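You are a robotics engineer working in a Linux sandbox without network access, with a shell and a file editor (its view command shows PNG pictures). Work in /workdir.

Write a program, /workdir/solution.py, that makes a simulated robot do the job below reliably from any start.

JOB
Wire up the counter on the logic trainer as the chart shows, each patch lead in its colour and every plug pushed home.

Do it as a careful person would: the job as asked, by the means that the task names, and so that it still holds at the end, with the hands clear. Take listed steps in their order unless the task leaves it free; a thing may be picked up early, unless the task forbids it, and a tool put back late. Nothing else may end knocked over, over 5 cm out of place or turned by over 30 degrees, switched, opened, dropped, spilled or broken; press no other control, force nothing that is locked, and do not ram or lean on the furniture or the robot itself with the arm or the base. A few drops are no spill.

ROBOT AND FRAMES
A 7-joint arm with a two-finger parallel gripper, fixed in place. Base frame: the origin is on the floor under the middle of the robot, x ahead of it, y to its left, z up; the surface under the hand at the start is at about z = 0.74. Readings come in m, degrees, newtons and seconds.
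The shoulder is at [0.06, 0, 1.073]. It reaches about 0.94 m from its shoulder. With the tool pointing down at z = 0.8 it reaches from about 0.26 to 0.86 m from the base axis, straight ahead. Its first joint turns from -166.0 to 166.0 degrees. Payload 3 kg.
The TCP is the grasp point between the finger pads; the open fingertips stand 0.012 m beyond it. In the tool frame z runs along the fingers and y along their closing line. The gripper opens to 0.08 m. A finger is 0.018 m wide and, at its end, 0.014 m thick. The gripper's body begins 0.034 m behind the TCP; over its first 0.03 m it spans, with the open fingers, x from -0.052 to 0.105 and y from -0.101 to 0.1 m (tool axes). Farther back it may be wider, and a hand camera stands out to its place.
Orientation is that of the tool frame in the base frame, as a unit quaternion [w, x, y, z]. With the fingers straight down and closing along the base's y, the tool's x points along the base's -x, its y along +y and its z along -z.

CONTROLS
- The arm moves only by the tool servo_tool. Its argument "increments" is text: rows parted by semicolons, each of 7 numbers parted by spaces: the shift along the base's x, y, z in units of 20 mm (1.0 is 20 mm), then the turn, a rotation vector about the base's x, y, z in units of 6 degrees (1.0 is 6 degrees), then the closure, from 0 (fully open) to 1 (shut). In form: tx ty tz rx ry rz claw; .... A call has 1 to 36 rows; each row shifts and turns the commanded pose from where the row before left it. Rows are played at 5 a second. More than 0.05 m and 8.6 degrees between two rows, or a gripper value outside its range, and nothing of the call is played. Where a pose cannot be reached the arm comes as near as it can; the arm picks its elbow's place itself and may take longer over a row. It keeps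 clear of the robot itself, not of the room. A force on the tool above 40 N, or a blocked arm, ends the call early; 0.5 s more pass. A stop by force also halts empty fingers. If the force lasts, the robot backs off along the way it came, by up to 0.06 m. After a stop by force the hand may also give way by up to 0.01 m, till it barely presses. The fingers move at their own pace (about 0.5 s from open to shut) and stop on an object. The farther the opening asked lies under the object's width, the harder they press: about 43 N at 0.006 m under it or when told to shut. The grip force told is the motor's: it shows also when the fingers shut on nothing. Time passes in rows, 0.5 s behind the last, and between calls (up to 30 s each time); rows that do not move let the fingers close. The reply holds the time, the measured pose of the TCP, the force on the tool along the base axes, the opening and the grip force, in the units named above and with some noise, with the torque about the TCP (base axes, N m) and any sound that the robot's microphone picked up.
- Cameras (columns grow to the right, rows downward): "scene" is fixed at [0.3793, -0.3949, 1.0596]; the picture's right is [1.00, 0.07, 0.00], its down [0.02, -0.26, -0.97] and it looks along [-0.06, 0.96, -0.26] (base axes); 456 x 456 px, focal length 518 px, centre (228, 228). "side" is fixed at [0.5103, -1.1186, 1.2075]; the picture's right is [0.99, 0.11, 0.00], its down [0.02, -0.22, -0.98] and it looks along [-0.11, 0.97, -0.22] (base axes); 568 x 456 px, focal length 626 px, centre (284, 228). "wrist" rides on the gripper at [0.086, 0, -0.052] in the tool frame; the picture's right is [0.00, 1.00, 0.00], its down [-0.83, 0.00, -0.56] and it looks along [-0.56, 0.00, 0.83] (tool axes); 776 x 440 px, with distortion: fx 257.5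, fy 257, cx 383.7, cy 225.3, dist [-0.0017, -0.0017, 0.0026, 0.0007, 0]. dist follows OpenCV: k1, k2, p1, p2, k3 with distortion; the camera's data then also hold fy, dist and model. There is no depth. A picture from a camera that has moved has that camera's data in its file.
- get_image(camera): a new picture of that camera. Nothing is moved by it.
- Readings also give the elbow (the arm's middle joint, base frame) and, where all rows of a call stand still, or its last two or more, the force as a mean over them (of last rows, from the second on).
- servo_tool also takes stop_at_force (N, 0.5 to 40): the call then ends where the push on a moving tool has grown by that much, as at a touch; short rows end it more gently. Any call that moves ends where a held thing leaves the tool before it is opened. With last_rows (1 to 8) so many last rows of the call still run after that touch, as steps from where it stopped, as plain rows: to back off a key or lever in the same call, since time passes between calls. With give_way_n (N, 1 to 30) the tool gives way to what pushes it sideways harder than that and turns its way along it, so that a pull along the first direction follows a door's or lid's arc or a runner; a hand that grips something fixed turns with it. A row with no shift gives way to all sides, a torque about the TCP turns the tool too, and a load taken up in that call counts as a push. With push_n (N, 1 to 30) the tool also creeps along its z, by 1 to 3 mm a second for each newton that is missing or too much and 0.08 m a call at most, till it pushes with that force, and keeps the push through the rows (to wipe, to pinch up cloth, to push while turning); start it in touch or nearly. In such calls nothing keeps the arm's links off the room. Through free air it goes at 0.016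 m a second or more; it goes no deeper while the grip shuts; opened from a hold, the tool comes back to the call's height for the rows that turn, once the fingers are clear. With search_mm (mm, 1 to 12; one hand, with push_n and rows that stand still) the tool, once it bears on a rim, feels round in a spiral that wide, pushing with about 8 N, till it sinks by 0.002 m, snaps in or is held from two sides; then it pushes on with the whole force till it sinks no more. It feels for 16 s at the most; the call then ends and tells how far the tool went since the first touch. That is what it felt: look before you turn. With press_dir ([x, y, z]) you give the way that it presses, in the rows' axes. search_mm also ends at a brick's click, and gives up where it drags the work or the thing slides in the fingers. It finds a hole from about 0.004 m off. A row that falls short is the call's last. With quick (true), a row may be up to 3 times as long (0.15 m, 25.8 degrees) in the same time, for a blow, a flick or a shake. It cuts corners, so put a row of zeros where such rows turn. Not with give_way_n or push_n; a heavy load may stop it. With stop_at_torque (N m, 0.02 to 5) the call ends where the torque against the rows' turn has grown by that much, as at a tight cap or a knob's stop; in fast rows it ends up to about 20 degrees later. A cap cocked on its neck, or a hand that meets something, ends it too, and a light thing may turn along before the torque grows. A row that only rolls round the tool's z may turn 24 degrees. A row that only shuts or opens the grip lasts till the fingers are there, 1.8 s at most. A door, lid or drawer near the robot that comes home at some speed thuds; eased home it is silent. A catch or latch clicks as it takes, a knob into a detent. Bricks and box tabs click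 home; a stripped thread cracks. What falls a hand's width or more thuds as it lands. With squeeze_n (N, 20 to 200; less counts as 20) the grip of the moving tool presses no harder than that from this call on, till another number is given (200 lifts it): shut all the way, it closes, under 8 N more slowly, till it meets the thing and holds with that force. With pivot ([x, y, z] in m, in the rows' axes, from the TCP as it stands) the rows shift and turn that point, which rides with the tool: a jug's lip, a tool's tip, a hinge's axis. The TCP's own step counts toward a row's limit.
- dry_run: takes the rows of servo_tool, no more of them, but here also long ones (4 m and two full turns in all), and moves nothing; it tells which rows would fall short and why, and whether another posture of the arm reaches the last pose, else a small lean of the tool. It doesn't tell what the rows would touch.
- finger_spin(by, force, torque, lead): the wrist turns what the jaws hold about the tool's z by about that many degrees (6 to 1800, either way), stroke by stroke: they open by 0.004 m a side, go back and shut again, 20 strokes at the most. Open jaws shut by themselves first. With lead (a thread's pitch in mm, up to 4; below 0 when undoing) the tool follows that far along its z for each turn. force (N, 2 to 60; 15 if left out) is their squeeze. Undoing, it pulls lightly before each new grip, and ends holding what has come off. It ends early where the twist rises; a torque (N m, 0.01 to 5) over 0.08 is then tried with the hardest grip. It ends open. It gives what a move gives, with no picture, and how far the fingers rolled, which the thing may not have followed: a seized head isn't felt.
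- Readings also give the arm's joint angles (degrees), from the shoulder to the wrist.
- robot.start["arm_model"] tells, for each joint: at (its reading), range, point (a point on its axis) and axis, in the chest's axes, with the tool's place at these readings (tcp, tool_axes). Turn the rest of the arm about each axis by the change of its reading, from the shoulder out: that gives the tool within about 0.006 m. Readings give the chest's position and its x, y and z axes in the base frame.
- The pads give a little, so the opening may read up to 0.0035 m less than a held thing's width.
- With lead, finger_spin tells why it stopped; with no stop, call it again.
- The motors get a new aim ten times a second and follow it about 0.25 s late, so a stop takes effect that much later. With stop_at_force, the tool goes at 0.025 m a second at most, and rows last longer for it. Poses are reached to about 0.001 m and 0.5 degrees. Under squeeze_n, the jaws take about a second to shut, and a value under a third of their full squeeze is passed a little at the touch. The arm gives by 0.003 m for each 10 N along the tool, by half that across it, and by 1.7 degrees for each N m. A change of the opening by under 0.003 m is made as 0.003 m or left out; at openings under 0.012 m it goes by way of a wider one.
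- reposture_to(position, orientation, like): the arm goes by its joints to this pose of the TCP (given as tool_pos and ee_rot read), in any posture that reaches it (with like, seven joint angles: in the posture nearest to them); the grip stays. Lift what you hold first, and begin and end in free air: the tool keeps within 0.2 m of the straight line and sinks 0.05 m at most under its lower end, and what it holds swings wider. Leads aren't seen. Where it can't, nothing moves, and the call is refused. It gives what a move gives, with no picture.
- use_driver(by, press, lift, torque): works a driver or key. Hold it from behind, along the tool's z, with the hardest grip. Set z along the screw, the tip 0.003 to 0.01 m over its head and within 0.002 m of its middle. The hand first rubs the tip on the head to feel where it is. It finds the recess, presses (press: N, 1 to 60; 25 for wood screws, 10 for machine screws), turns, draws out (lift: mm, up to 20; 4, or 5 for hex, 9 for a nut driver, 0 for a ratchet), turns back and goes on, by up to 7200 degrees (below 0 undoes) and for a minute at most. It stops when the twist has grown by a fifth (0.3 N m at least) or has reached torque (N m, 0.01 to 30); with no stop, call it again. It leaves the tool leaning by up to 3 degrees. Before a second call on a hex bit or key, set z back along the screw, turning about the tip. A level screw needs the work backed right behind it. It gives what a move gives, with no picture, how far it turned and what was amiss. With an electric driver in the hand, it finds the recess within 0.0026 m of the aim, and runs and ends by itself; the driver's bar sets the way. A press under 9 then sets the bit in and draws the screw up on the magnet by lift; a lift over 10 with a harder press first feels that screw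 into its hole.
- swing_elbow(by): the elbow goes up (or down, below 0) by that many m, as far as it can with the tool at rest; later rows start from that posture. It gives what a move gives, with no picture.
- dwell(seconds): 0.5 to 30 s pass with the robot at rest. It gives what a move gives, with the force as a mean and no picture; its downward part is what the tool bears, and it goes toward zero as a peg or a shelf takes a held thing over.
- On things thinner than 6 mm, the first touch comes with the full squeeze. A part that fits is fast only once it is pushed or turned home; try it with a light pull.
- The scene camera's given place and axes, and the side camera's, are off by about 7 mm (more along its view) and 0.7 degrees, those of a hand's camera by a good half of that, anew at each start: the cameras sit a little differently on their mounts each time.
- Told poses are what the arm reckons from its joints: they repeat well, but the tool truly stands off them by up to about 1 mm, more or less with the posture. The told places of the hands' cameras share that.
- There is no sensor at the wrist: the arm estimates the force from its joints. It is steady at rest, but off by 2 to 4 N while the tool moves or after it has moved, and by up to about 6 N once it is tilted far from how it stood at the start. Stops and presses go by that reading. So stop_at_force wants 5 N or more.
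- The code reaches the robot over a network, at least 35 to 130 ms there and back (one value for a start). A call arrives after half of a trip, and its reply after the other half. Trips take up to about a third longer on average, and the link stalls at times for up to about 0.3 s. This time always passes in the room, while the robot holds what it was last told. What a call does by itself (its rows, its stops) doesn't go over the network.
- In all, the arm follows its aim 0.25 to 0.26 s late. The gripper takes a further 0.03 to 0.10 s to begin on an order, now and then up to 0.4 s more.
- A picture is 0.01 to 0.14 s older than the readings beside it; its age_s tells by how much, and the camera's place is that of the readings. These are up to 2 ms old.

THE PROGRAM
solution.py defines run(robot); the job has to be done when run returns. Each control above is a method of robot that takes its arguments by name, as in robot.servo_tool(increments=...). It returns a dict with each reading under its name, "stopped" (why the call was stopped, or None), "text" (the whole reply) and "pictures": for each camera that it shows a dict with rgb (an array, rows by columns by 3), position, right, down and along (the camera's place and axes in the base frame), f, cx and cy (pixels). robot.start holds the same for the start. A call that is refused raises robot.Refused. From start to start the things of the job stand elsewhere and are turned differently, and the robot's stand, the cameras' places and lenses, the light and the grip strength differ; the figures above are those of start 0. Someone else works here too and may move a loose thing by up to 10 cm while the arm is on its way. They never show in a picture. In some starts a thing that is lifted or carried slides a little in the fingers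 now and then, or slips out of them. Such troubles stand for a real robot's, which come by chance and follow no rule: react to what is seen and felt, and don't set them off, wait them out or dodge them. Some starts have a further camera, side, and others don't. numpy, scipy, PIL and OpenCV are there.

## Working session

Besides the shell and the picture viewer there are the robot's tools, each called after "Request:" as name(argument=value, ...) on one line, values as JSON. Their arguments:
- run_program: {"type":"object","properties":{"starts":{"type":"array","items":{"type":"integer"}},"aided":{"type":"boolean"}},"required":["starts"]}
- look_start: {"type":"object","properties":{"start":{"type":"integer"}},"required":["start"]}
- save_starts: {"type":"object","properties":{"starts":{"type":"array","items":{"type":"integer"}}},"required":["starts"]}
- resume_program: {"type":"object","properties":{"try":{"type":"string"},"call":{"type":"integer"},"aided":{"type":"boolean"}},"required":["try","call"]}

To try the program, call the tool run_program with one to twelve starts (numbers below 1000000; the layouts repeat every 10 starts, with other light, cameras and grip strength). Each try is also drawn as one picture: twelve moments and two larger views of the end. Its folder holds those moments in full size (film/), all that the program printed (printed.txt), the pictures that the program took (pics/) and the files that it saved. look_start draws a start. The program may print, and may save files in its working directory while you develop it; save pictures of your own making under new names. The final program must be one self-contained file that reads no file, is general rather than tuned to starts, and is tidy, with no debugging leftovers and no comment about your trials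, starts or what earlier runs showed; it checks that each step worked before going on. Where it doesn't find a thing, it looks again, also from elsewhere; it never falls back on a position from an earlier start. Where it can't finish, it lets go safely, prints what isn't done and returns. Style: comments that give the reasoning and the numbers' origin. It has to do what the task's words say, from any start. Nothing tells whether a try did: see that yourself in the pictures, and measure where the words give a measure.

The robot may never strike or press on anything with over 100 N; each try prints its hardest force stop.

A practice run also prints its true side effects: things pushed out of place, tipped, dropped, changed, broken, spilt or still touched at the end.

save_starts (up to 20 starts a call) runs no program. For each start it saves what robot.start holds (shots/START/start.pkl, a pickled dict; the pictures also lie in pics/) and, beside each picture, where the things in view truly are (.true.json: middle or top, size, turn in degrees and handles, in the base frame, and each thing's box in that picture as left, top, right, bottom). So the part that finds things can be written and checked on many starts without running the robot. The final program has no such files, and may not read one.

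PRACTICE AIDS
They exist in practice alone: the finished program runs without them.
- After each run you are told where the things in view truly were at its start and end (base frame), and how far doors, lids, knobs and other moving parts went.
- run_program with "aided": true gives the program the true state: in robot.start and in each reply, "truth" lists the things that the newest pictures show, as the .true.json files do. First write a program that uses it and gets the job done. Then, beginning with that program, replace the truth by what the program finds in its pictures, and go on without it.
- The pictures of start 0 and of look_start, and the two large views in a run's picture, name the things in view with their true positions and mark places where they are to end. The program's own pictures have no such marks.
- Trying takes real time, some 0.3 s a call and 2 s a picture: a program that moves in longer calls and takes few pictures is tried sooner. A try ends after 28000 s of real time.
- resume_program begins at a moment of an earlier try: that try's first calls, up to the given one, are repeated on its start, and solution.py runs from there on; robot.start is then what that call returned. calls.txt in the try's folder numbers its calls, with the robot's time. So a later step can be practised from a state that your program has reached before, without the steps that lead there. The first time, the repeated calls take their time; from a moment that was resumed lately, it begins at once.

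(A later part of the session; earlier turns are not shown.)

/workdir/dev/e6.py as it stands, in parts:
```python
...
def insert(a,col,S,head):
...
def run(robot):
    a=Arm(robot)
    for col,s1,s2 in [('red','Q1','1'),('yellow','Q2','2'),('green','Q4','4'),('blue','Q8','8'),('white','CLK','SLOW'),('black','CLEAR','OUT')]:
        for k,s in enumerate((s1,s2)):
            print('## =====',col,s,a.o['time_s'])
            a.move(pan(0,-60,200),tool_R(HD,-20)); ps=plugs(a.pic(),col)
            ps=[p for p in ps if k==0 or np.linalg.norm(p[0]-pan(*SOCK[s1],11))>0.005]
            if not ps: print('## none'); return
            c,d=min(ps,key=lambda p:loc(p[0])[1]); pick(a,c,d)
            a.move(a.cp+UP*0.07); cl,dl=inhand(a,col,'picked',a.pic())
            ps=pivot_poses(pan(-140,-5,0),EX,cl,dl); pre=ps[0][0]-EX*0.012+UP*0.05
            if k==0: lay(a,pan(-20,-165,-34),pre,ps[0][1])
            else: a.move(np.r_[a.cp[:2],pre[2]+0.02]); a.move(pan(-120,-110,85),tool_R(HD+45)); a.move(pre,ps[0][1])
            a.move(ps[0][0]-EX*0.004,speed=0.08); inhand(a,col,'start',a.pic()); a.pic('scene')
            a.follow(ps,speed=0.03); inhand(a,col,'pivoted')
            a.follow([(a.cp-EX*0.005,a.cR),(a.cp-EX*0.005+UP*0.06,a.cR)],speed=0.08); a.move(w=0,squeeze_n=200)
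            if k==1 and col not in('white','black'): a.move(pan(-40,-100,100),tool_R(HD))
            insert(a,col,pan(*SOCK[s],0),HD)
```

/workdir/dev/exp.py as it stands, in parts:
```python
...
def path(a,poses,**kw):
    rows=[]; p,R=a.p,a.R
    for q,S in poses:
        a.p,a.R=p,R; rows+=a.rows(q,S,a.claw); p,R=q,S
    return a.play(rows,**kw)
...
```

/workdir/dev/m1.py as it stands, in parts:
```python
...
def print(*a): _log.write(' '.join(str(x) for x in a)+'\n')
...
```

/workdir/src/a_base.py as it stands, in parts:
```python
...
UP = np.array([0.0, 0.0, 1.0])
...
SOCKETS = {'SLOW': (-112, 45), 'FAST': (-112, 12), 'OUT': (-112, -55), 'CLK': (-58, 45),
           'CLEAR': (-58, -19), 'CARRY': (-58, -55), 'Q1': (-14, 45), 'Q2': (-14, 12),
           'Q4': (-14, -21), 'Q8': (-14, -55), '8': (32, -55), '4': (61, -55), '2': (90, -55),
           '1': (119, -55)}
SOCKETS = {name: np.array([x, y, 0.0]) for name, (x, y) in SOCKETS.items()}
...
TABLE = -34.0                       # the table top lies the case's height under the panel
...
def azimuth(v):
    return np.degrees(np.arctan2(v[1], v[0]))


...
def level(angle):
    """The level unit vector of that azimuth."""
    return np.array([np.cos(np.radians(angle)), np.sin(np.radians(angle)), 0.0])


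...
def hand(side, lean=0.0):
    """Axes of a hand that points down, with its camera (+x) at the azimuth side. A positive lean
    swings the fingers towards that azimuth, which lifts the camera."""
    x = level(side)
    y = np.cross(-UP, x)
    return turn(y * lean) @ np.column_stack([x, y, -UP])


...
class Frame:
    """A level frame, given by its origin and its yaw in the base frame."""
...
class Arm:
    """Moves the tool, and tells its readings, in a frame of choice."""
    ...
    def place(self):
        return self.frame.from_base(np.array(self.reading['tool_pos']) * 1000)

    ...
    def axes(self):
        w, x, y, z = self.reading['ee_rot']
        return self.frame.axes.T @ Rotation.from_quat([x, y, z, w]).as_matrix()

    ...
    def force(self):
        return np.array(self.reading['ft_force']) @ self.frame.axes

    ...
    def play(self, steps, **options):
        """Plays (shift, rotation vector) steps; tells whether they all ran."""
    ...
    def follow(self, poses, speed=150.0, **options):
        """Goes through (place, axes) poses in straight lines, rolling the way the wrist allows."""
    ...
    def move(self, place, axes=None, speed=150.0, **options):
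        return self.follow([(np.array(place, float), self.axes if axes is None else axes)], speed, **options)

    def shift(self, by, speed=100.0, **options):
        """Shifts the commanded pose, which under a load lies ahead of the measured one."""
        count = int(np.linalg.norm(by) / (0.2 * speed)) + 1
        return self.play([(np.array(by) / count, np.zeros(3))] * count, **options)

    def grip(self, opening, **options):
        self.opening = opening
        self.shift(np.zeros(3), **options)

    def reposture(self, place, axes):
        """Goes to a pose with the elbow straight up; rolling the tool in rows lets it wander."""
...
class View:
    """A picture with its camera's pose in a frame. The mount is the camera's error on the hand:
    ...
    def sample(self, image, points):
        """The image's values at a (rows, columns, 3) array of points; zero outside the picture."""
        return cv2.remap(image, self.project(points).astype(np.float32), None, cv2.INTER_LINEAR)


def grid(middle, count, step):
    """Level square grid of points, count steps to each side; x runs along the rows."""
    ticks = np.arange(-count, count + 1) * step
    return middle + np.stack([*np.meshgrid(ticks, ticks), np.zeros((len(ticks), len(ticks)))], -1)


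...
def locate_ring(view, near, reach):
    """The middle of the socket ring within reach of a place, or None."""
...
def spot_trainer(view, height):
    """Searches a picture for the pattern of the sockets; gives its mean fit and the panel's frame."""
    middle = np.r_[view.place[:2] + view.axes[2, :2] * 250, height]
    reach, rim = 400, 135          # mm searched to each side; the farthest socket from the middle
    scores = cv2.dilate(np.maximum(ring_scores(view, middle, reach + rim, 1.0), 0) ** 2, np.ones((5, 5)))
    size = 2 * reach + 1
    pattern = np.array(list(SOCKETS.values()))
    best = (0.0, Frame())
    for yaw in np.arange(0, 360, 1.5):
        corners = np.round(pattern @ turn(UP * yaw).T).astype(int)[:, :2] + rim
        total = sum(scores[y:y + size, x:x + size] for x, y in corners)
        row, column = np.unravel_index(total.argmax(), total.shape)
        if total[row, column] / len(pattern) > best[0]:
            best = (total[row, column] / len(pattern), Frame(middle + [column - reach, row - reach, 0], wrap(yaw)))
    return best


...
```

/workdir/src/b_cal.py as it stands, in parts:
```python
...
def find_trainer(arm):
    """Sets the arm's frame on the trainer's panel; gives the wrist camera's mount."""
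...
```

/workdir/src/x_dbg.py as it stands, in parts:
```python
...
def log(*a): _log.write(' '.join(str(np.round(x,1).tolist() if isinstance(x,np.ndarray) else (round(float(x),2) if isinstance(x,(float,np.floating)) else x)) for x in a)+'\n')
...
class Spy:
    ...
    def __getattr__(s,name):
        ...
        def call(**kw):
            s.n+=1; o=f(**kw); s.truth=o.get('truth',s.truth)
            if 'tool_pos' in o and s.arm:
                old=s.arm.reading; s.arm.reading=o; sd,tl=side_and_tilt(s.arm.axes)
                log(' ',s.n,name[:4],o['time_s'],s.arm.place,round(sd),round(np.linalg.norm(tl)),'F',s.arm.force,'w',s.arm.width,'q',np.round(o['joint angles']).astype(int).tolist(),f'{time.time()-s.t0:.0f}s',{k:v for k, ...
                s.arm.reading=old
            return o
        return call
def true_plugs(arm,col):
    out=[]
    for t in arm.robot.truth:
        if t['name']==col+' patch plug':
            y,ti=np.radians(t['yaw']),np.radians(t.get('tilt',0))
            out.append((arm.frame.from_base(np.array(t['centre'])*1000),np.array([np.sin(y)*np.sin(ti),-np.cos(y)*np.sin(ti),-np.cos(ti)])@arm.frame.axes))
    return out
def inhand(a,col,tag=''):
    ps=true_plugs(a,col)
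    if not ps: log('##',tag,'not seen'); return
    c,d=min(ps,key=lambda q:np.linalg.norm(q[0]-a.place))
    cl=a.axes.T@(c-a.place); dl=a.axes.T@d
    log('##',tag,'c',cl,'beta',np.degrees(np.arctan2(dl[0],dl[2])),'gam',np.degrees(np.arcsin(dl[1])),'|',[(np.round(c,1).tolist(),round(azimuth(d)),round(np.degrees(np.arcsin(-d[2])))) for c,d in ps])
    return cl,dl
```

```bash
cd /workdir; cut -c1-260 runs/009_start0/log.txt | sed -n '1,200p'; for s in 2 4 7; do echo; echo S$s; grep -h '^##' runs/009_start$s/log.txt | cut -c1-200; tail -2 runs/009_start$s/log.txt | head -1; done
```

```text
  1 repo 2.3 [-0.6, -59.9, 279.5] -90 20 F [-0.6, -0.0, 0.0] w 80.0 q [53, 4, 3, 114, 4, 82, 12] 3s  
  3 serv 4.7 [-0.1, -50.2, 110.4] -90 25 F [-1.4, 0.5, 1.2] w 80.0 q [52, 22, 4, 116, 4, 67, 11] 6s  
  5 serv 6.6 [20.3, 10.5, 90.9] -130 1 F [-0.9, -1.1, 1.4] w 80.0 q [60, 20, -5, 125, 4, 34, 48] 9s  
  7 serv 10.7 [-39.2, -10.4, 89.2] 0 0 F [-0.8, 0.1, 0.4] w 80.0 q [41, 21, 19, 126, -12, 34, -65] 13s  
  9 serv 13.7 [-0.1, -80.7, 99.6] 90 0 F [-1.4, -0.0, -0.6] w 80.0 q [22, 10, 35, 142, -12, 30, -156] 16s  
## frame [358.9, 468.2, 773.1] -45.27 mount [19.0, -10.3, 0.7, -4.8, -7.1, 3.6]
  11 repo 20.5 [-0.1, -60.0, 200.0] -90 20 F [0.4, -0.6, 0.4] w 80.0 q [49, 9, 9, 119, 3, 71, 12] 26s  
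red [([-330.5, -52.6, -27.1], -110), ([-296.5, -65.1, -27.1], -110)]
yellow [([171.3, 9.2, -27.1], -90), ([207.3, 10.1, -27.1], -90)]
green [([-112.2, -168.9, -27.1], 22), ([-125.7, -135.7, -27.1], 22)]
blue []
white [([213.9, -180.8, -27.1], -77), ([248.5, -172.8, -27.1], -77)]
black [([-220.4, 0.3, -27.1], -73), ([-185.8, 11.1, -27.1], -73)]
  13 repo 23.5 [-129.3, -137.5, 109.2] 22 0 F [-0.5, 0.1, 0.1] w 80.0 q [73, 7, 3, 142, -1, 31, -80] 30s  
  14 serv 24.7 [-129.8, -137.2, 39.8] 22 0 F [-0.6, 0.3, -0.8] w 25.6 q [73, 18, 3, 142, -3, 21, -78] 31s  
  16 serv 26.2 [-129.8, -136.9, -12.8] 22 0 F [-1.2, -0.4, 1.6] w 25.6 q [75, 26, 1, 139, -2, 14, -79] 33s  
  17 serv 27.1 [-129.0, -136.9, -20.4] 22 0 F [-1.1, -0.2, 2.5] w 25.6 q [75, 28, 1, 139, -3, 13, -78] 34s  
  18 serv 28.7 [-129.0, -136.9, -20.3] 22 0 F [-1.1, -0.4, 2.5] w 11.1 q [75, 28, 1, 139, -3, 13, -78] 36s {'squeeze_n': 20} 
  19 serv 29.9 [-128.6, -137.4, 30.2] 22 0 F [-1.1, 0.1, -0.6] w 11.1 q [74, 19, 2, 141, -3, 20, -78] 38s  
## picked c [3.6, 0.4, 7.3] beta 90.0 gam 0.04 | [([-110.0, -171.0, -27.1], 21, 0), ([-125.0, -136.4, 22.9], 22, 0)]
planned [3.4, 0.2, 6.8] [1.0, -0.0, 0.0]
  21 serv 32.4 [-60.8, -119.6, 54.9] 90 22 F [-0.8, 0.3, 0.6] w 11.1 q [48, 21, 17, 130, 2, 51, -160] 46s  
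  22 serv 33.6 [-60.0, -112.4, 10.4] 90 22 F [-1.8, 0.4, 0.9] w 11.1 q [49, 28, 16, 128, -1, 46, -160] 50s  
## start c [4.4, -0.2, 6.3] beta 90.04 gam 0.67 | [([-65.7, -123.4, -27.1], 116, 0), ([-60.1, -110.7, 2.9], 89, 22)]
  24 serv 37.5 [-60.4, -86.1, 30.7] 90 0 F [0.1, -1.1, -0.8] w 11.2 q [55, 21, 10, 138, -9, 21, -152] 64s  
## pivoted c [-4.7, 0.2, 15.8] beta 13.87 gam 2.63 | [([-63.0, -100.8, -20.1], 83, 28), ([-60.2, -90.9, 14.9], 79, 76)]
## tip x by wall [-0.8, 0.5, 30.7]
  25 serv 38.8 [-59.4, -90.6, 70.4] 90 0 F [-0.6, -0.1, -0.5] w 11.1 q [53, 14, 12, 140, -7, 26, -153] 69s  
  26 serv 39.6 [-60.2, -91.0, 70.4] 90 0 F [-0.5, 0.2, -0.9] w 10.8 q [54, 14, 12, 140, -7, 26, -153] 71s {'squeeze_n': 200} 
## after c [-4.8, -0.7, 15.5] beta 13.76 gam 2.63 | [([-63.7, -98.7, -18.1], 74, 35), ([-60.9, -95.8, 54.9], 79, 76)]
  28 serv 42.1 [61.7, -109.8, 279.8] 90 0 F [-1.3, -0.1, 0.0] w 10.8 q [45, -18, 8, 141, 3, 57, -174] 79s  
  29 dwel 43.6 [61.6, -109.7, 279.9] 90 0 F [-1.2, 0.1, 0.4] w 10.8 q [45, -18, 8, 141, 3, 57, -174] 83s {'seconds': 1.0} 
## hang c [-5.3, -0.8, 14.9] beta 13.59 gam 2.67 | [([72.3, -154.6, 51.9], -11, 84), ([60.8, -115.0, 264.9], 79, 76)]
  31 serv 45.1 [61.0, -110.1, 169.9] 90 0 F [-1.1, 0.2, 1.0] w 10.8 q [45, -7, 8, 148, 2, 39, -174] 88s  
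## lay c [-5.0, -0.1, 15.0] beta 13.71 gam 2.62 | [([84.4, -163.7, -10.1], -11, 68), ([60.8, -115.0, 154.9], 80, 76)]
  33 serv 47.4 [61.8, -55.3, 55.5] 90 0 F [-0.4, -0.2, 0.8] w 10.8 q [44, 17, 7, 139, -5, 24, -169] 96s  
## laid c [-5.3, -0.4, 15.6] beta 13.88 gam 2.57 | [([88.7, -166.5, -13.1], -2, 53), ([61.3, -60.6, 39.9], 79, 76)]
## == test (0, 0) c [-5.3, -0.4, 15.6] beta 13.88 gam 2.57 | [([89.4, -165.8, -13.1], -1, 53), ([61.3, -60.6, 39.9], 79, 76)]
  36 serv 48.3 [59.4, -56.1, 45.8] 90 0 F [0.1, 0.7, 0.4] w 10.8 q [44, 18, 7, 139, -6, 23, -168] 100s  
  37 serv 49.1 [60.8, -55.6, 42.1] 90 0 F [-1.4, 0.6, 1.5] w 10.8 q [44, 19, 7, 139, -6, 22, -168] 103s  
  39 serv 63.1 [60.7, -47.5, 26.2] 91 2 F [-0.6, 0.6, 2.3] w 10.8 q [42, 23, 9, 135, -7, 25, -169] 149s {'push_n': 25, 'search_mm': 4, 'press_dir': [0, 0, -1]} {'stopped': 'stopped in row 3: it sank and bears again, or is held from two sides; the commanded pos

## pushed snap c [-6.8, -0.9, 14.6] beta 3.28 gam 0.6 | [([68.1, -150.4, -25.1], -178, 16), ([59.8, -54.9, 11.9], 83, 89)]
  41 serv 64.0 [60.7, -47.6, 26.3] 91 2 F [-1.3, 3.5, -7.6] w 10.8 q [41, 23, 9, 136, -7, 24, -169] 152s  
  42 serv 64.8 [60.0, -47.9, 29.3] 91 2 F [-3.3, 1.8, -10.7] w 10.8 q [41, 22, 10, 136, -7, 25, -170] 154s  
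  43 serv 65.6 [59.2, -48.4, 31.9] 91 3 F [-4.0, 2.5, -13.4] w 10.8 q [41, 22, 10, 136, -6, 26, -170] 157s  
  44 serv 66.3 [59.4, -48.2, 36.1] 91 3 F [-3.3, 2.9, -13.0] w 10.8 q [41, 21, 10, 136, -6, 26, -170] 159s  
  45 serv 67.1 [59.6, -48.6, 40.5] 91 3 F [-3.0, 2.2, -13.8] w 10.8 q [41, 20, 10, 136, -6, 27, -170] 161s  
  46 serv 67.9 [60.4, -48.5, 55.0] 91 3 F [-2.5, 0.4, -14.1] w 10.8 q [40, 18, 11, 136, -5, 28, -170] 163s  
## == test (1.5, 0) c [-7.9, 0.1, 14.5] beta 13.38 gam 2.72 | [([68.1, -150.4, -24.1], -177, 17), ([60.6, -57.1, 40.9], 80, 79)]
  48 serv 69.0 [61.2, -51.5, 47.3] 90 1 F [0.8, -0.3, -10.6] w 10.8 q [41, 18, 9, 139, -8, 23, -167] 168s  
  49 serv 70.0 [61.2, -53.5, 41.3] 90 0 F [-0.4, -2.8, -8.5] w 10.8 q [41, 19, 9, 138, -8, 23, -167] 171s  
  51 serv 84.2 [63.8, -54.8, 26.6] 91 3 F [-0.5, -2.5, 0.8] w 10.8 q [36, 22, 14, 137, -7, 24, -170] 213s {'push_n': 25, 'search_mm': 4, 'press_dir': [0, 0, -1]} {'stopped': 'stopped in row 3: it sank and bears again, or is held from two sides; the commanded p
time_s: 84.2
tool_pos: [0.3649, 0.3843, 0.7997]
ee_rot: [-0.007, 0.922, 0.387, -0.027]
ft_force: [-2.1, -1.4, 0.8]
mean force: [-0.55, -0.03, 9.12]
torque: [-0.01, 0.1, 0.03]
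width: 0.0108
grasp_force: 42.7
joint angles: [36.2, 22.3, 13.6, 136.7, -7.2, 24.2, -170.0]
elbow: [0.205, 0.1301, 1.335]
joints allow a turn about the tool's z of: [340.0, -80.0]
the tool went since the first touch: [0.0004, -0.0015, -0.0011]
chest position: [-0.0001, -0.0001, 1.073]
chest axes: [[1.0, 0.0, 0.0001], [0.0, 1.0, 0.0001], [-0.0001, -0.0001, 1.0]]
stopped in row 3: it sank and bears again, or is held from tw
## pushed  c [-6.5, -0.7, 15.0] beta 4.51 gam 2.3 | [([68.1, -151.8, -25.1], 93, 14), ([62.7, -62.0, 11.9], 80, 88)]
  53 serv 85.0 [63.7, -55.0, 26.6] 91 3 F [-1.1, 0.8, -10.4] w 10.8 q [36, 22, 14, 137, -7, 24, -170] 216s  
  54 serv 85.8 [63.2, -54.7, 30.2] 91 3 F [-1.8, 0.3, -11.9] w 10.8 q [36, 22, 14, 137, -7, 25, -170] 218s  
  55 serv 86.6 [62.9, -53.9, 35.0] 91 3 F [-3.7, 1.3, -12.6] w 10.8 q [36, 21, 14, 137, -7, 25, -170] 220s  
  56 serv 87.4 [63.3, -53.9, 38.3] 91 3 F [-4.0, 1.6, -12.6] w 10.8 q [36, 20, 14, 137, -6, 26, -170] 223s  
  57 serv 88.2 [63.8, -54.1, 42.2] 91 3 F [-4.3, 3.3, -12.1] w 10.8 q [35, 20, 15, 137, -6, 26, -170] 225s  
  58 serv 89.0 [63.5, -55.1, 61.4] 91 3 F [-1.1, 0.6, -13.6] w 10.8 q [34, 17, 16, 138, -5, 28, -172] 228s  
## == test (0, 2) c [-8.4, 0.3, 14.9] beta 16.23 gam 4.82 | [([66.7, -151.8, -24.1], 84, 18), ([63.4, -64.1, 46.9], 79, 76)]
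  60 serv 90.2 [60.8, -52.8, 46.1] 90 0 F [3.4, -4.8, -6.9] w 10.8 q [38, 19, 13, 138, -11, 24, -165] 233s  
  61 serv 91.0 [57.7, -51.6, 40.5] 90 0 F [3.1, -5.5, -4.8] w 10.8 q [38, 20, 13, 138, -11, 23, -164] 236s  
  63 serv 93.9 [59.7, -54.7, 29.0] 90 1 F [-0.8, -0.9, -9.7] w 10.8 q [38, 21, 12, 138, -13, 21, -164] 245s {'push_n': 25, 'search_mm': 4, 'press_dir': [0, 0, -1]} {'stopped': 'stopped in row 3: it sank and bears again, or is held from two sides; the commanded

## pushed  c [-7.5, 0.2, 15.0] beta 1.45 gam 0.45 | [([67.4, -152.5, -24.1], 85, 17), ([59.9, -62.0, 13.9], 78, 88)]
  65 serv 94.8 [59.6, -54.3, 32.5] 90 1 F [-0.4, 2.0, -10.2] w 10.8 q [38, 21, 12, 138, -12, 21, -164] 248s  
  66 serv 95.6 [59.2, -53.9, 36.0] 90 1 F [-2.1, 2.0, -12.2] w 10.8 q [37, 20, 13, 138, -12, 22, -164] 251s  
  67 serv 96.3 [59.3, -54.7, 39.6] 90 0 F [-1.5, 1.5, -12.2] w 10.8 q [37, 20, 13, 139, -12, 22, -164] 253s  
  68 serv 97.1 [58.8, -54.2, 44.2] 90 0 F [-3.3, 2.5, -14.5] w 10.8 q [37, 19, 14, 139, -11, 23, -165] 256s  
  69 serv 97.9 [58.6, -53.7, 47.8] 90 0 F [-4.0, 2.5, -14.0] w 10.8 q [37, 19, 14, 139, -11, 23, -165] 258s  
  70 serv 98.7 [60.3, -54.8, 62.4] 90 0 F [-0.8, 0.6, -12.8] w 10.8 q [36, 16, 15, 139, -10, 25, -166] 261s  
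## == test (-2.5, -1.5) c [-8.7, -0.3, 15.5] beta 11.52 gam 2.8 | [([66.7, -151.8, -24.1], 82, 18), ([59.9, -63.4, 46.9], 77, 78)]
  72 serv 99.8 [58.3, -53.5, 48.6] 90 1 F [3.1, -5.9, -7.0] w 10.8 q [37, 18, 14, 139, -12, 23, -164] 265s  
  73 serv 100.8 [57.9, -53.5, 41.3] 90 0 F [3.8, -5.4, -6.0] w 10.8 q [37, 20, 14, 138, -12, 23, -164] 269s  
  75 serv 103.6 [59.6, -56.6, 30.1] 90 0 F [0.4, -1.8, -11.0] w 10.8 q [37, 21, 14, 138, -13, 22, -163] 279s {'push_n': 25, 'search_mm': 4, 'press_dir': [0, 0, -1]} {'stopped': 'stopped in row 3: it sank and bears again, or is held from two sides; the commande

## pushed  c [-7.5, -0.5, 16.2] beta 2.25 gam 0.31 | [([67.4, -152.5, -24.1], 86, 17), ([59.2, -64.1, 13.9], 77, 88)]
  77 serv 104.7 [59.7, -56.2, 29.9] 90 0 F [-0.4, 0.4, -0.5] w 16.8 q [37, 21, 14, 138, -13, 22, -163] 282s  
  78 serv 106.7 [59.8, -56.6, 149.5] 90 0 F [-0.5, 0.9, 0.9] w 16.8 q [32, 4, 20, 139, -2, 38, -171] 284s  
## end c [-6.1, -0.3, 135.6] beta 2.25 gam 0.31 | [([67.4, -152.5, -24.1], 86, 17), ([59.9, -63.4, 13.9], 77, 88)]

S2
## frame [371.4, 494.4, 774.3] -50.15 mount [39.4, -3.7, -108.5, -3.2, 1.5, 2.7]
## picked c [4.7, -0.6, 7.8] beta 90.03 gam 0.56 | [([-14.1, -182.9, -28.3], 15, 0), ([-25.2, -146.3, 21.7], 15, 0)]
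## start c [4.4, -0.3, 8.3] beta 89.66 gam 0.86 | [([17.4, -170.1, -28.3], 42, 0), ([-60.3, -111.8, 2.7], 89, 22)]
## pivoted c [4.7, -0.1, 8.5] beta 87.97 gam -0.39 | [([29.4, -161.9, -28.3], 30, 0), ([-60.1, -82.0, 23.7], 90, 2)]
## tip x by wall [-0.4, -0.0, 32.2]
## after c [4.7, 0.1, 8.6] beta 88.08 gam -0.38 | [([34.3, -160.8, -28.3], 26, 0), ([-59.6, -87.6, 62.7], 90, 2)]
## hang c [3.9, -0.3, 9.1] beta 88.89 gam 0.24 | [([112.5, -170.1, 8.7], -65, 75), ([61.4, -106.5, 270.7], 90, 1)]
## lay c [4.4, 0.0, 8.5] beta 89.11 gam -0.38 | [([31.4, -200.1, -18.3], -3, 39), ([61.2, -105.1, 161.7], 90, 1)]
## laid c [4.1, -0.7, 9.6] beta 89.0 gam 0.62 | [([4.1, -179.8, -25.3], -164, 17), ([59.9, -50.6, 45.7], 89, 1)]
## == test (0, 0) c [4.1, -0.7, 9.6] beta 89.0 gam 0.62 | [([1.9, -179.3, -25.3], -161, 17), ([59.9, -50.6, 45.7], 89, 1)]
## pushed  c [4.0, 0.6, 8.9] beta 89.92 gam 0.37 | [([17.3, -98.4, -27.3], 148, 5), ([61.1, -80.3, 5.7], 89, 0)]
## == test (1.5, 0) c [4.4, -0.1, 8.3] beta 89.92 gam -0.01 | [([18.0, -97.6, -27.3], 148, 5), ([59.1, -81.2, 37.7], 90, 0)]
## pushed  c [4.5, 0.2, 8.9] beta 89.89 gam -0.38 | [([17.3, -98.4, -27.3], 147, 5), ([63.2, -79.4, 5.7], 90, 0)]
## == test (0, 2) c [4.1, -0.3, 8.3] beta 90.0 gam 0.13 | [([18.0, -97.6, -27.3], 147, 5), ([61.2, -81.7, 36.7], 90, 0)]
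## pushed  c [3.8, 0.2, 8.9] beta 89.89 gam -0.12 | [([6.8, -100.1, -28.3], 145, 1), ([61.6, -78.1, 5.7], 90, 0)]
## == test (-2.5, -1.5) c [3.5, -0.2, 9.0] beta 89.96 gam -0.12 | [([6.7, -98.6, -28.3], 148, 0), ([59.6, -79.0, 36.7], 90, 0)]
## pushed  c [3.9, -0.1, 9.0] beta 89.83 gam -0.4 | [([5.4, -100.2, -28.3], 147, 0), ([59.1, -81.2, 5.7], 91, 0)]
## end c [7.3, -0.4, 125.3] beta 90.93 gam 0.77 | [([5.4, -100.2, -28.3], 147, 0), ([59.1, -81.2, 5.7], 89, -1)]
  78 serv 141.5 [59.1, -88.6, 131.0] 90 0 F [1.2, -2.6, -1.0] w 16.8 q [27, 5, 27, 141, -5, 35, -162] 377s  

S4
## frame [579.0, 301.5, 773.4] -83.05 mount [48.5, -14.0, 79.1, 3.9, -5.0, 1.2]
## picked c [3.5, -0.2, 6.7] beta 90.2 gam 0.01 | [([-97.6, -176.5, -27.4], -25, 0), ([-81.2, -141.2, 22.6], -24, 0)]
## start c [3.9, 0.7, 7.4] beta 89.84 gam 0.88 | [([6.3, -158.9, -27.4], 52, 0), ([-59.5, -111.6, 2.6], 89, 22)]
## pivoted c [-5.3, -0.5, 14.5] beta 17.84 gam 3.41 | [([22.9, -146.8, -27.4], 45, 1), ([-60.1, -92.4, 16.6], 80, 72)]
## tip x by wall [0.1, -0.2, 31.1]
## after c [-4.8, -0.2, 15.0] beta 17.73 gam 3.4 | [([23.4, -142.9, -24.4], 17, 18), ([-59.6, -96.5, 55.6], 80, 72)]
## hang c [-5.5, -0.8, 15.2] beta 17.85 gam 3.23 | [([29.6, -182.9, 47.6], -66, 84), ([60.0, -115.1, 265.6], 80, 72)]
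## lay c [-4.8, -0.5, 15.2] beta 17.41 gam 2.87 | [([41.9, -164.3, -12.4], -33, 56), ([61.0, -115.2, 154.6], 80, 72)]
## laid c [-5.5, -0.1, 14.4] beta 17.07 gam 3.19 | [([47.9, -139.8, -24.4], 55, 18), ([60.7, -59.8, 39.6], 79, 73)]
## == test (0, 0) c [-5.5, -0.1, 14.4] beta 17.07 gam 3.19 | [([47.9, -139.8, -24.4], 55, 18), ([60.7, -59.8, 39.6], 79, 73)]
## pushed  c [-5.8, -0.1, 14.4] beta 18.13 gam 2.19 | [([-13.2, -104.2, -27.4], 177, 0), ([60.4, -61.8, 21.6], 79, 73)]
## == test (1.5, 0) c [-5.5, 0.1, 13.8] beta 18.13 gam 2.19 | [([-13.0, -102.2, -27.4], 3, 1), ([60.4, -61.8, 55.6], 79, 73)]
## pushed  c [-4.7, 0.2, 13.8] beta 22.41 gam 3.27 | [([-13.3, -105.2, -27.4], 173, 0), ([61.2, -63.9, 21.6], 81, 67)]
## == test (0, 2) c [-4.9, 0.0, 14.4] beta 22.4 gam 3.32 | [([-13.1, -103.2, -27.4], 159, 0), ([61.2, -63.9, 54.6], 81, 67)]
## pushed  c [-4.7, -0.6, 11.7] beta 35.56 gam 3.13 | [([-13.5, -106.1, -27.4], 173, 0), ([61.7, -68.0, 18.6], 85, 55)]
## == test (-2.5, -1.5) c [-4.3, -0.4, 11.0] beta 35.46 gam 2.97 | [([-14.2, -104.0, -27.4], 173, 0), ([62.8, -67.1, 51.6], 85, 55)]
## pushed  c [-4.5, -0.0, 6.4] beta 89.21 gam -0.35 | [([-14.2, -112.1, -27.4], 170, 0), ([60.4, -78.9, 6.6], 90, 0)]
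## end c [-6.3, -9.3, 126.0] beta 89.12 gam 27.54 | [([-14.4, -114.1, -27.4], 169, 0), ([51.3, -78.8, 6.6], 62, 0)]
  78 serv 118.0 [60.3, -74.3, 132.7] 90 1 F [0.2, 1.2, -0.7] w 16.8 q [10, 8, 17, 136, -5, 35, -156] 290s  

S7
## frame [331.9, 512.9, 774.3] -42.16 mount [46.3, -4.8, 30.0, -1.1, -3.0, -1.0]
## picked c [5.2, 0.4, 7.7] beta 90.09 gam -0.34 | [([-82.5, -165.0, -28.3], 23, 0), ([-97.1, -129.5, 21.7], 23, 0)]
## start c [5.1, -0.8, 7.4] beta 90.26 gam 0.15 | [([-38.7, -122.5, -28.3], 96, 0), ([-60.0, -110.9, 1.7], 90, 22)]
## pivoted c [-5.3, -0.4, 18.3] beta 15.91 gam 0.15 | [([-15.8, -104.5, -18.3], 54, 37), ([-61.2, -91.7, 13.7], 90, 74)]
## tip x by wall [-0.7, 0.8, 32.0]
## after c [-6.2, -0.6, 18.7] beta 15.89 gam -0.38 | [([-12.2, -102.6, -16.3], 48, 44), ([-60.8, -98.1, 53.7], 91, 74)]
## hang c [-5.8, -0.9, 19.1] beta 16.04 gam -0.47 | [([103.1, -191.1, 52.7], -19, 84), ([60.1, -115.4, 260.7], 91, 74)]
## lay c [-5.6, -0.1, 18.7] beta 15.94 gam -0.52 | [([87.4, -164.9, -11.3], -7, 67), ([60.1, -115.4, 151.7], 91, 74)]
## laid c [-5.8, -0.6, 18.4] beta 15.86 gam 0.07 | [([102.1, -154.3, -25.3], 95, 18), ([60.7, -60.9, 36.7], 91, 74)]
## == test (0, 0) c [-5.8, -0.6, 18.4] beta 15.86 gam 0.07 | [([102.1, -154.3, -25.3], 96, 18), ([60.7, -60.9, 36.7], 91, 74)]
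## pushed  c [-7.4, -0.6, 15.6] beta 25.77 gam 3.3 | [([102.1, -154.3, -25.3], 97, 18), ([59.8, -64.4, 20.7], 83, 66)]
## == test (1.5, 0) c [-7.7, -0.0, 15.6] beta 25.62 gam 3.35 | [([102.1, -154.3, -25.3], 97, 18), ([60.5, -65.1, 54.7], 83, 66)]
## pushed  c [-11.7, -0.7, 9.4] beta 93.42 gam -0.12 | [([102.1, -154.3, -25.3], 97, 18), ([60.4, -80.0, 5.7], 90, 0)]
## == test (0, 2) c [-10.6, -0.2, 8.9] beta 93.42 gam -0.12 | [([102.1, -154.3, -25.3], 97, 18), ([60.5, -78.6, 40.7], 90, 0)]
## pushed  c [-11.7, -0.7, 8.8] beta 89.8 gam 0.05 | [([102.1, -154.3, -25.3], 97, 18), ([59.8, -77.9, 5.7], 90, 0)]
## == test (-2.5, -1.5) c [-11.3, -0.4, 8.7] beta 89.7 gam 0.05 | [([102.1, -154.3, -25.3], 97, 18), ([60.6, -77.2, 37.7], 90, 0)]
## pushed  c [-11.6, -0.1, 8.7] beta 90.14 gam -0.1 | [([102.1, -154.3, -25.3], 97, 18), ([58.3, -80.6, 5.7], 90, 0)]
## end c [-12.3, 0.2, 125.2] beta 91.23 gam -12.09 | [([102.6, -157.8, -25.3], -112, 18), ([59.6, -82.1, 5.7], 102, -1)]
  78 serv 121.0 [58.7, -69.4, 130.9] 90 0 F [-0.4, 0.6, 0.9] w 16.5 q [33, 8, 24, 137, -6, 36, -166] 303s  
```

```bash
cd /workdir; sed -n '18,32p' runs/009_start2/log.txt | cut -c1-170; cat > dev/t2.py <<'E'
import sys,glob,json; sys.path.insert(0,'/workdir/src')
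from a_base import *
def load(png):
    c=json.load(open(png[:-4]+'.json')); c['rgb']=cv2.imread(png)[:,:,::-1].copy(); return c
def calib(run):
    L=[l for l in open(run+'/log.txt') if l.startswith('## frame')][0]
    import re; v=[float(x) for x in re.findall(r'-?\d+\.?\d*',L)]
    return Frame(v[:3],v[3]),np.array(v[4:10])/10
if __name__=='__main__':
  tiles=[]
  for run in sys.argv[1:]:
    fr,m=calib(run); fs=sorted(glob.glob(run+'/pics/*wrist.png'))
    for f in fs[1:]:
        v=View(load(f),fr,m); r=[(k,locate_ring(v,s,9)) for k,s in SOCKETS.items()]; d=np.array([(p-SOCKETS[k])[:2] for k,p in r if p is not None])
        if len(d): print(f[-13:-10],len(d),np.median(d,0).round(1),d.std(0).round(1),end=' | ')
    print()
    v=View(load(fs[2]),fr,m); g=grid(np.zeros(3),400,0.4)[::-1][150:650]; im=v.sample(v.rgb,g)
    cv2.rectangle(im,(50,int(250-212.5)),(750,int(250+212.5)),(255,0,255),1); tiles.append(im)
  cv2.imwrite('/workdir/view/a.png',np.vstack([np.hstack(tiles[i:i+2]) for i in range(0,len(tiles),2)])[:,:,::-1])
E
python dev/t2.py runs/009_start{0,2,4,7}
```

```text
  18 serv 28.6 [-29.7, -147.4, -20.3] 16 0 F [-2.3, -2.1, 0.0] w 10.9 q [66, 26, 1, 142, -2, 12, -77] 35s {'squeeze_n': 20} 
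  19 serv 29.8 [-29.5, -148.1, 29.5] 16 0 F [-0.3, -1.6, -2.3] w 10.9 q [64, 17, 2, 145, -2, 18, -77] 37s  
## picked c [4.7, -0.6, 7.8] beta 90.03 gam 0.56 | [([-14.1, -182.9, -28.3], 15, 0), ([-25.2, -146.3, 21.7], 15, 0)]
planned [4.6, 0.2, 8.0] [1.0, 0.0, 0.0]
  21 serv 32.5 [-60.3, -119.9, 56.5] 90 22 F [-0.6, -2.1, 0.2] w 10.9 q [45, 26, 21, 122, 1, 54, -155] 45s  
  22 serv 33.6 [-60.0, -112.8, 12.0] 90 22 F [-0.6, -1.2, -0.1] w 10.9 q [46, 32, 20, 121, -2, 49, -154] 49s  
## start c [4.4, -0.3, 8.3] beta 89.66 gam 0.86 | [([17.4, -170.1, -28.3], 42, 0), ([-60.3, -111.8, 2.7], 89, 22)]
  24 serv 37.5 [-60.1, -86.6, 32.2] 90 0 F [0.6, -3.6, -0.4] w 10.9 q [53, 25, 12, 131, -12, 25, -144] 62s  
## pivoted c [4.7, -0.1, 8.5] beta 87.97 gam -0.39 | [([29.4, -161.9, -28.3], 30, 0), ([-60.1, -82.0, 23.7], 90, 2)]
## tip x by wall [-0.4, -0.0, 32.2]
  25 serv 38.8 [-59.2, -92.7, 70.9] 90 0 F [-0.2, -2.2, -3.4] w 10.9 q [51, 19, 15, 133, -10, 30, -146] 66s  
  26 serv 39.6 [-59.8, -92.3, 71.3] 90 0 F [0.6, -2.1, -1.5] w 10.5 q [51, 19, 15, 133, -10, 30, -145] 68s {'squeeze_n': 200} 
## after c [4.7, 0.1, 8.6] beta 88.08 gam -0.38 | [([34.3, -160.8, -28.3], 26, 0), ([-59.6, -87.6, 62.7], 90, 2)]
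  28 serv 42.0 [61.7, -110.4, 279.8] 90 0 F [-1.5, -2.7, -1.4] w 10.5 q [42, -14, 13, 136, 4, 57, -168] 75s  
  29 dwel 43.6 [61.5, -110.3, 279.6] 90 0 F [-1.4, -2.8, -1.2] w 10.5 q [42, -14, 13, 136, 4, 57, -168] 79s {'seconds': 1.0} 
002 14 [-0.   0.1] [0.1 0.2] | 004 12 [0. 0.] [0.1 0. ] | 007 12 [ 0. -0.] [0.1 0.1] | 009 12 [0. 0.] [0.1 0.1] | 012 11 [ 0.1 -0.1] [0.1 0.1] | 015 14 [ 0.3 -0.2] [0.1 0.1] | 018 1 [-0.2  0.1] [0. 0.] | 024 1 [-0.3  0. ] [0. 0.] | 028 3 [ 0.3 -0.5] [0.3 0. ] | 033 9 [0.2 0. ] [0. 0.] | 042 10 [-0.1 -0.4] [0.2 0.1] | 045 9 [-0.3 -0.1] [0.2 0.1] | 048 8 [-0.2 -0.4] [0.2 0.1] | 059 1 [-2.1 -8.5] [0. 0.] | 062 8 [ 2.3 -6.1] [0.5 1.3] | 073 1 [-3.7 -5.3] [0. 0.] | 075 6 [-0.2 -5.2] [1.1 1.3] | 083 1 [ 4.3 -7.5] [0. 0.] | 087 1 [-2.4 -6.2] [0. 0.] | 089 6 [ 0.1 -6.2] [1.3 1.6] | 093 11 [ 1.2 -3.5] [2.  2.2] | 
002 14 [ 0.1 -0.1] [0.1 0.1] | 005 12 [0.1 0. ] [0.1 0.1] | 007 13 [0.1 0. ] [0.2 0.1] | 010 12 [ 0. -0.] [0.2 0.1] | 012 11 [0.1 0. ] [0.1 0.1] | 015 13 [-0.   0.2] [0.1 0.1] | 018 8 [-0.5  0.1] [0.4 0.3] | 024 7 [-0.4  0.2] [0.4 0.3] | 028 3 [-0.   0.3] [0.2 0.3] | 033 9 [-0.3  0.3] [0.2 0.2] | 042 12 [ 0.1 -0. ] [0.2 0.3] | 045 8 [0.3 0.1] [0.2 0.3] | 048 8 [ 0.2 -0.1] [0.2 0.3] | 055 10 [-0.1 -0. ] [0.4 0.3] | 059 7 [-0.  -0.3] [0.2 0.3] | 062 8 [ 0.2 -0. ] [0.1 0.3] | 069 9 [ 0.1 -0.1] [0.2 0.2] | 073 7 [ 0.2 -0.2] [0.2 0.3] | 076 7 [ 0.2 -0.2] [0.2 0.3] | 083 10 [ 0.4 -0.2] [0.3 0.3] | 087 7 [0.3 0.3] [0.2 0.3] | 090 7 [ 0.1 -0.2] [0.2 0.3] | 093 11 [ 0.1 -0.2] [0.2 0.2] | 
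002 14 [ 0.  -0.2] [0.1 0.1] | 005 12 [0. 0.] [0.1 0.1] | 007 12 [ 0.1 -0.1] [0.1 0.1] | 010 11 [-0.1 -0.2] [0.  0.1] | 012 9 [0.  0.1] [0.1 0.1] | 015 14 [ 0.1 -0.1] [0.  0.1] | 018 8 [-0.3 -0.2] [0.1 0.2] | 024 7 [ 0.3 -0.1] [0.1 0.2] | 028 2 [0.1 0.3] [0.1 0.1] | 033 9 [0.2 0.1] [0.1 0. ] | 042 10 [ 0.  -0.1] [0.1 0. ] | 045 9 [ 0.5 -0.3] [0.1 0. ] | 048 8 [0.  0.1] [0.1 0.1] | 056 10 [ 0.1 -0.2] [0.1 0. ] | 059 9 [0.2 0.2] [0.1 0.1] | 062 9 [ 0.  -0.1] [0.2 0.1] | 070 10 [ 0.2 -0.2] [0. 0.] | 073 9 [ 0.1 -0.1] [0.1 0. ] | 076 8 [0.1 0.1] [0.1 0.1] | 083 10 [ 0.3 -0. ] [0. 0.] | 087 8 [ 0.1 -0.1] [0. 0.] | 090 6 [ 0.1 -0. ] [0.1 0.1] | 093 11 [ 0.2 -0.2] [0.1 0. ] | 
002 14 [ 0.2 -0. ] [0.1 0.2] | 005 12 [-0.2  0. ] [0.  0.1] | 007 12 [ 0.1 -0.2] [0.2 0.1] | 010 12 [-0.1  0.2] [0.1 0.1] | 012 11 [ 0.3 -0. ] [0.1 0.3] | 015 14 [ 0.3 -0.1] [0.1 0.1] | 018 3 [-0.3  0.2] [0. 0.] | 024 2 [-0.   0.1] [0.1 0. ] | 028 2 [ 0.1 -0.3] [0.3 0. ] | 033 9 [-0.3 -0.1] [0.1 0.1] | 042 10 [-0.5 -0.3] [0.  0.1] | 045 9 [-0.4 -0.3] [0.1 0. ] | 048 9 [-1.2 -1.2] [0.6 0.2] | 055 10 [-0.5  0.2] [0.1 0.1] | 059 9 [-0.5  0.1] [0.1 0. ] | 062 7 [-0.7 -0.4] [0.3 0. ] | 069 9 [-0.2 -0. ] [0.1 0.1] | 073 6 [-0.4 -0.3] [0.1 0. ] | 076 6 [-0.3  0.2] [0.1 0.1] | 083 9 [-0.4  0.1] [0.  0.1] | 087 7 [-0.5 -0.4] [0.2 0.1] | 090 7 [-0.3 -0. ] [0. 0.] | 093 11 [-0.  -0.1] [0.1 0.1] | 
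```

View /workdir/view/a.png

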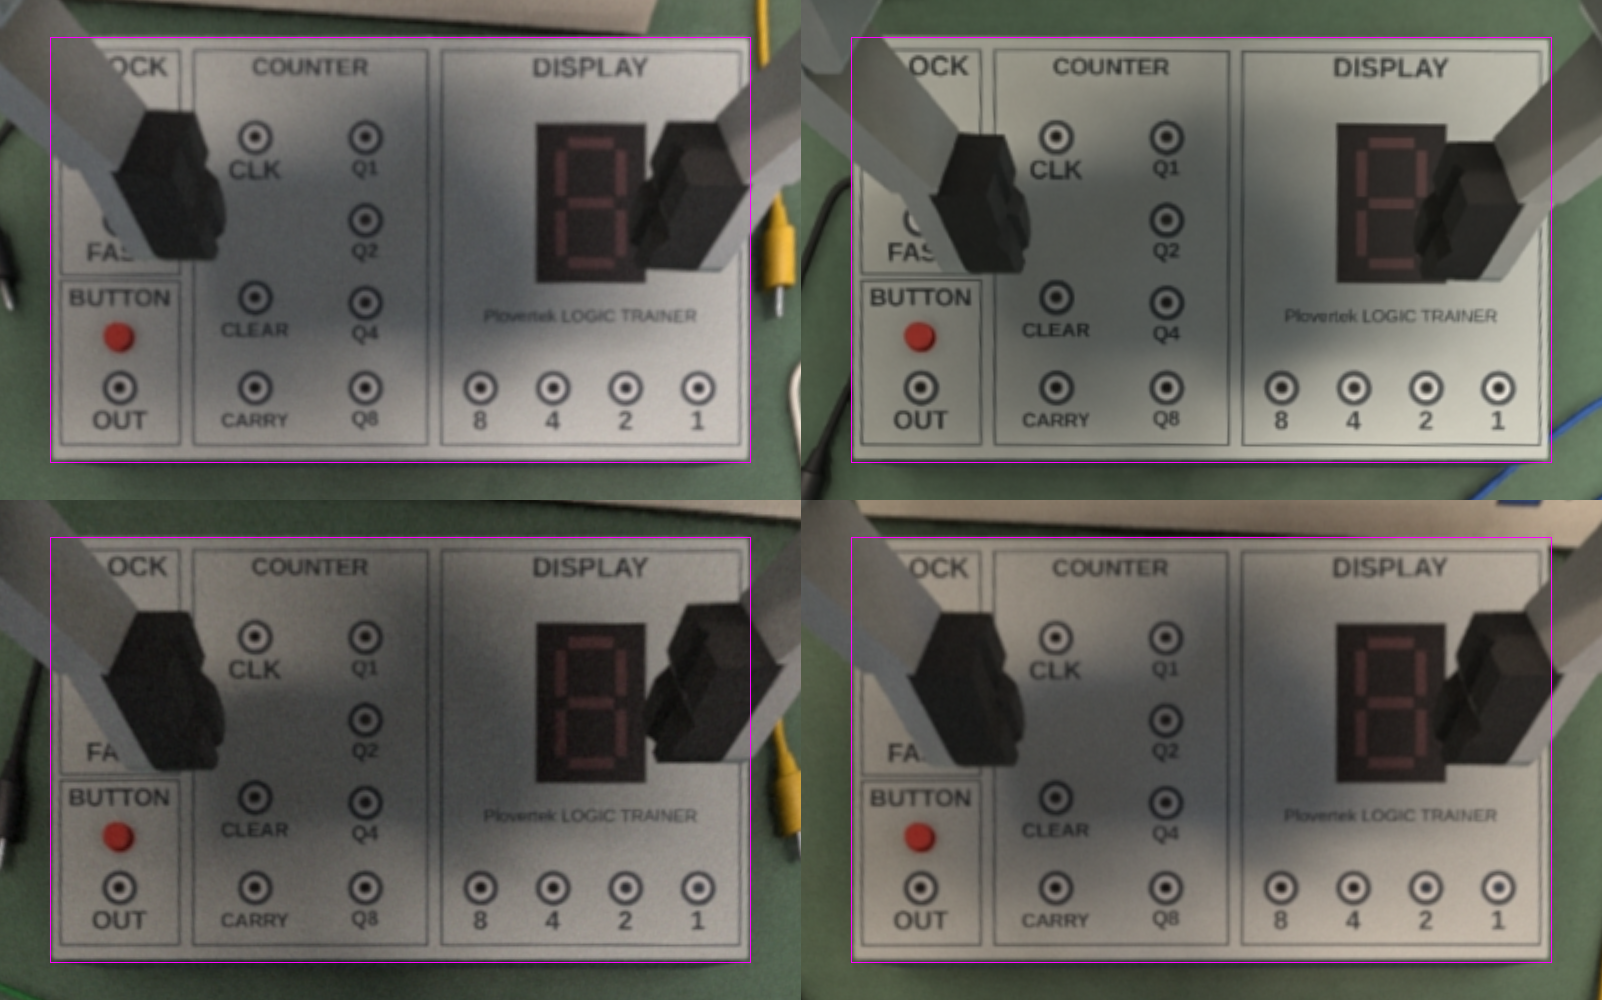

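```bash
cd /workdir/src; python - <<'E'
s=open('x_dbg.py').read()
s=s.replace("s.n+=1; o=f(**kw); s.truth=o.get('truth',s.truth)\n","""s.n+=1; o=f(**kw); s.truth=o.get('truth',s.truth)
            if name=='get_image' and s.arm:
                p=o['pictures'][kw['camera']]
                s.pics.append(dict(n=s.n,tag=s.tag,cam=kw['camera'],position=list(p['position']),truth=[t for t in o.get('truth',[]) if 'plug' in t['name']],frame=(s.arm.frame.origin,s.arm.frame.yaw),place=s.arm.place,axes=s.arm.axes,width=s.arm.width))
                pickle.dump(s.pics,open('pics.pkl','wb'))
""").replace("s.n=0;","s.n=0; s.pics=[]; s.tag='';")
open('x_dbg.py','w').write(s)
E
cat > /workdir/dev/e8.py <<'E'

def snap(a,tag,cam='wrist'):
    a.robot.tag=(COL,tag); return a.robot.get_image(camera=cam)
def pick(a,c,d):
    R=hand(azimuth(d)); G=c-13*d; g=G-R@[-1,0,3]; g[2]=max(g[2],TABLE+13.5)
    a.opening=24; a.reposture(g+UP*110+R[:,1]*50,R); snap(a,'side'); a.move(g+UP*60,R); snap(a,'over')
    a.move(g+UP*8,R,80); a.move(g,R,20); a.grip(0,squeeze_n=20)
    return a.axes.T@(G-a.place),np.degrees(np.arctan2((a.axes.T@d)[0],(a.axes.T@d)[2]))
def pivot(a,W,side,G,b0):
    e=level(side); t0=-max(0,b0-69); L=38; ps=[]
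    for k in np.linspace(0,1,18):
        ph=np.radians((b0+t0)*(1-k)); late=max(0,2*k-1); R=hand(side,t0*(1-late))
        tip=W+e*(1.0-3.0*late**2)+UP*(-12+6*late)
        ps.append((tip-L*(e*np.sin(ph)-UP*np.cos(ph))-R@(G*[1,0,1]),R))
    pre=ps[0][0]-e*12; pre[2]=70
    a.move(pre,ps[0][1]); a.move(ps[0][0]-e*5,ps[0][1],80); snap(a,'wall'); inhand(a,COL,'start')
    a.follow(ps,30); inhand(a,COL,'pivoted'); tip=a.axes.T@(W-2*e-a.place); log('## tip x by wall',tip[0],'G',G)
    a.follow([(a.place-e*5,a.axes),(a.place-e*5+UP*50,a.axes)],80); a.grip(0,squeeze_n=200)
    return np.array([tip[0],0,G[2]+38])
def insert(a,S,side,tip,mode):
    R=hand(side); P=S-R@tip
    a.move(P+UP*45,R); a.move(P+UP*8,R,60); snap(a,'hover'); cl,dl=inhand(a,COL,'hover'); log('## tip est',tip,'true',cl+25*dl,'off',a.place+a.axes@(cl+25*dl)-S)
    a.move(P+UP*2,R,30); a.heard=''
    a.move(P-UP*6,R,10,stop_at_force=8); snap(a,'in'); inhand(a,COL,'in')
    if a.place[2]>P[2]-3:
        a.play([(np.zeros(3),np.zeros(3))]*3,push_n=10,search_mm=4,press_dir=[0,0,-1]); inhand(a,COL,'searched')
    if mode==0:
        a.play([(np.zeros(3),np.zeros(3))]*10,push_n=22,give_way_n=2,press_dir=[0,0,-1]); inhand(a,COL,'pushed '+a.heard)
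    if 'snap' not in a.heard:
        if mode==0: a.shift(UP*np.clip(a.force[2]*0.4,0,10),40)
        h=a.place[2]-P[2]+14
        a.grip(18); a.move(S+UP*(h+18),R,30); inhand(a,COL,'open'); a.grip(0); snap(a,'regrip'); inhand(a,COL,'regrip')
        a.shift(-UP*(h+9),15); inhand(a,COL,'pushed2 '+a.heard)
    a.shift(UP*np.clip(a.force[2]*0.4,0,10),40); snap(a,'home')
    a.grip(18); a.shift(UP*30,60); a.shift(UP*110); snap(a,'up'); inhand(a,COL,'up'); snap(a,'up','scene')
def run(robot):
    global COL
    COL=''; robot=Spy(robot); a=robot.arm=Arm(robot); mount=find_trainer(a)
    log('## frame',a.frame.origin,a.frame.yaw,'mount',(mount*10))
    for i,(COL,s1,s2,x0,sd1,sd2) in enumerate([('green','4','Q4',0,0,-90),('blue','8','Q8',0,0,-60),('yellow','2','Q2',200,0,-90),('red','1','Q1',-220,0,-90),('black','OUT','CLEAR',-200,0,-90),('white','SLOW','CLK',200,-30,-90)]):
        for k,s in enumerate((s1,s2)):
            log('## =====',COL,s); S=SOCKETS[s]; x=x0 if k==0 else S[0]*0.5
            if k: x=SOCKETS[s1][0]-40
            a.opening=80; a.reposture(np.array([x-90,-80,190]),hand(-90,20)); snap(a,'survey'); ps=true_plugs(a,COL)
            a.move([x+90,-80,190],hand(-90,20)); snap(a,'survey'); ps=true_plugs(a,COL) or ps
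            ps=[p for p in ps if k==0 or np.linalg.norm(p[0]-SOCKETS[s1]-11*UP)>9]
            if not ps: log('## none'); break
            c,d=max(ps,key=lambda p:np.cross(p[1],p[0]-np.mean([q[0] for q in ps],0))[2]); log('## take',c,azimuth(d),np.degrees(np.arcsin(-d[2])))
            if abs(c[0])<140+20 and abs(c[1])<85+20: log('## too near'); break
            G,b=pick(a,c,d); a.shift(UP*70); snap(a,'picked'); inhand(a,COL,'picked'); log('## G',G,b)
            if a.width<9: break
            if k==0:
                W,side=((-140,-25,0),0) if c[0]<-150 else ((140,-15,0),180) if c[0]>150 and c[1]>-110 else ((np.clip(c[0],-75,-75) if i>0 else -60,-85,0),90)
                if COL in('yellow','white'): W,side=(140,-15,0),180
            else: W,side=((-140,-25,0),0) if COL in('black','white') else ((140,-10,0),180) if COL in('yellow','red') else ((105,-85,0),90)
            tip=pivot(a,np.array(W,float),side,G,b); snap(a,'upright')
            if k==0:
                spot=S+(np.array([-40,-50,0]) if COL!='white' else np.array([-60,-60,0]))
                a.move(np.r_[a.place[:2],250]); a.move(spot+UP*260,hand(sd1)); snap(a,'hang','scene'); inhand(a,COL,'hang')
                a.move(spot+UP*170,hand(sd1),100); inhand(a,COL,'lay')
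            insert(a,S,sd2 if k else sd1,tip,(i+k)%2)
E
cat a_base.py b_cal.py x_dbg.py ../dev/e8.py > ../solution.py
```

```text
(no output)
```

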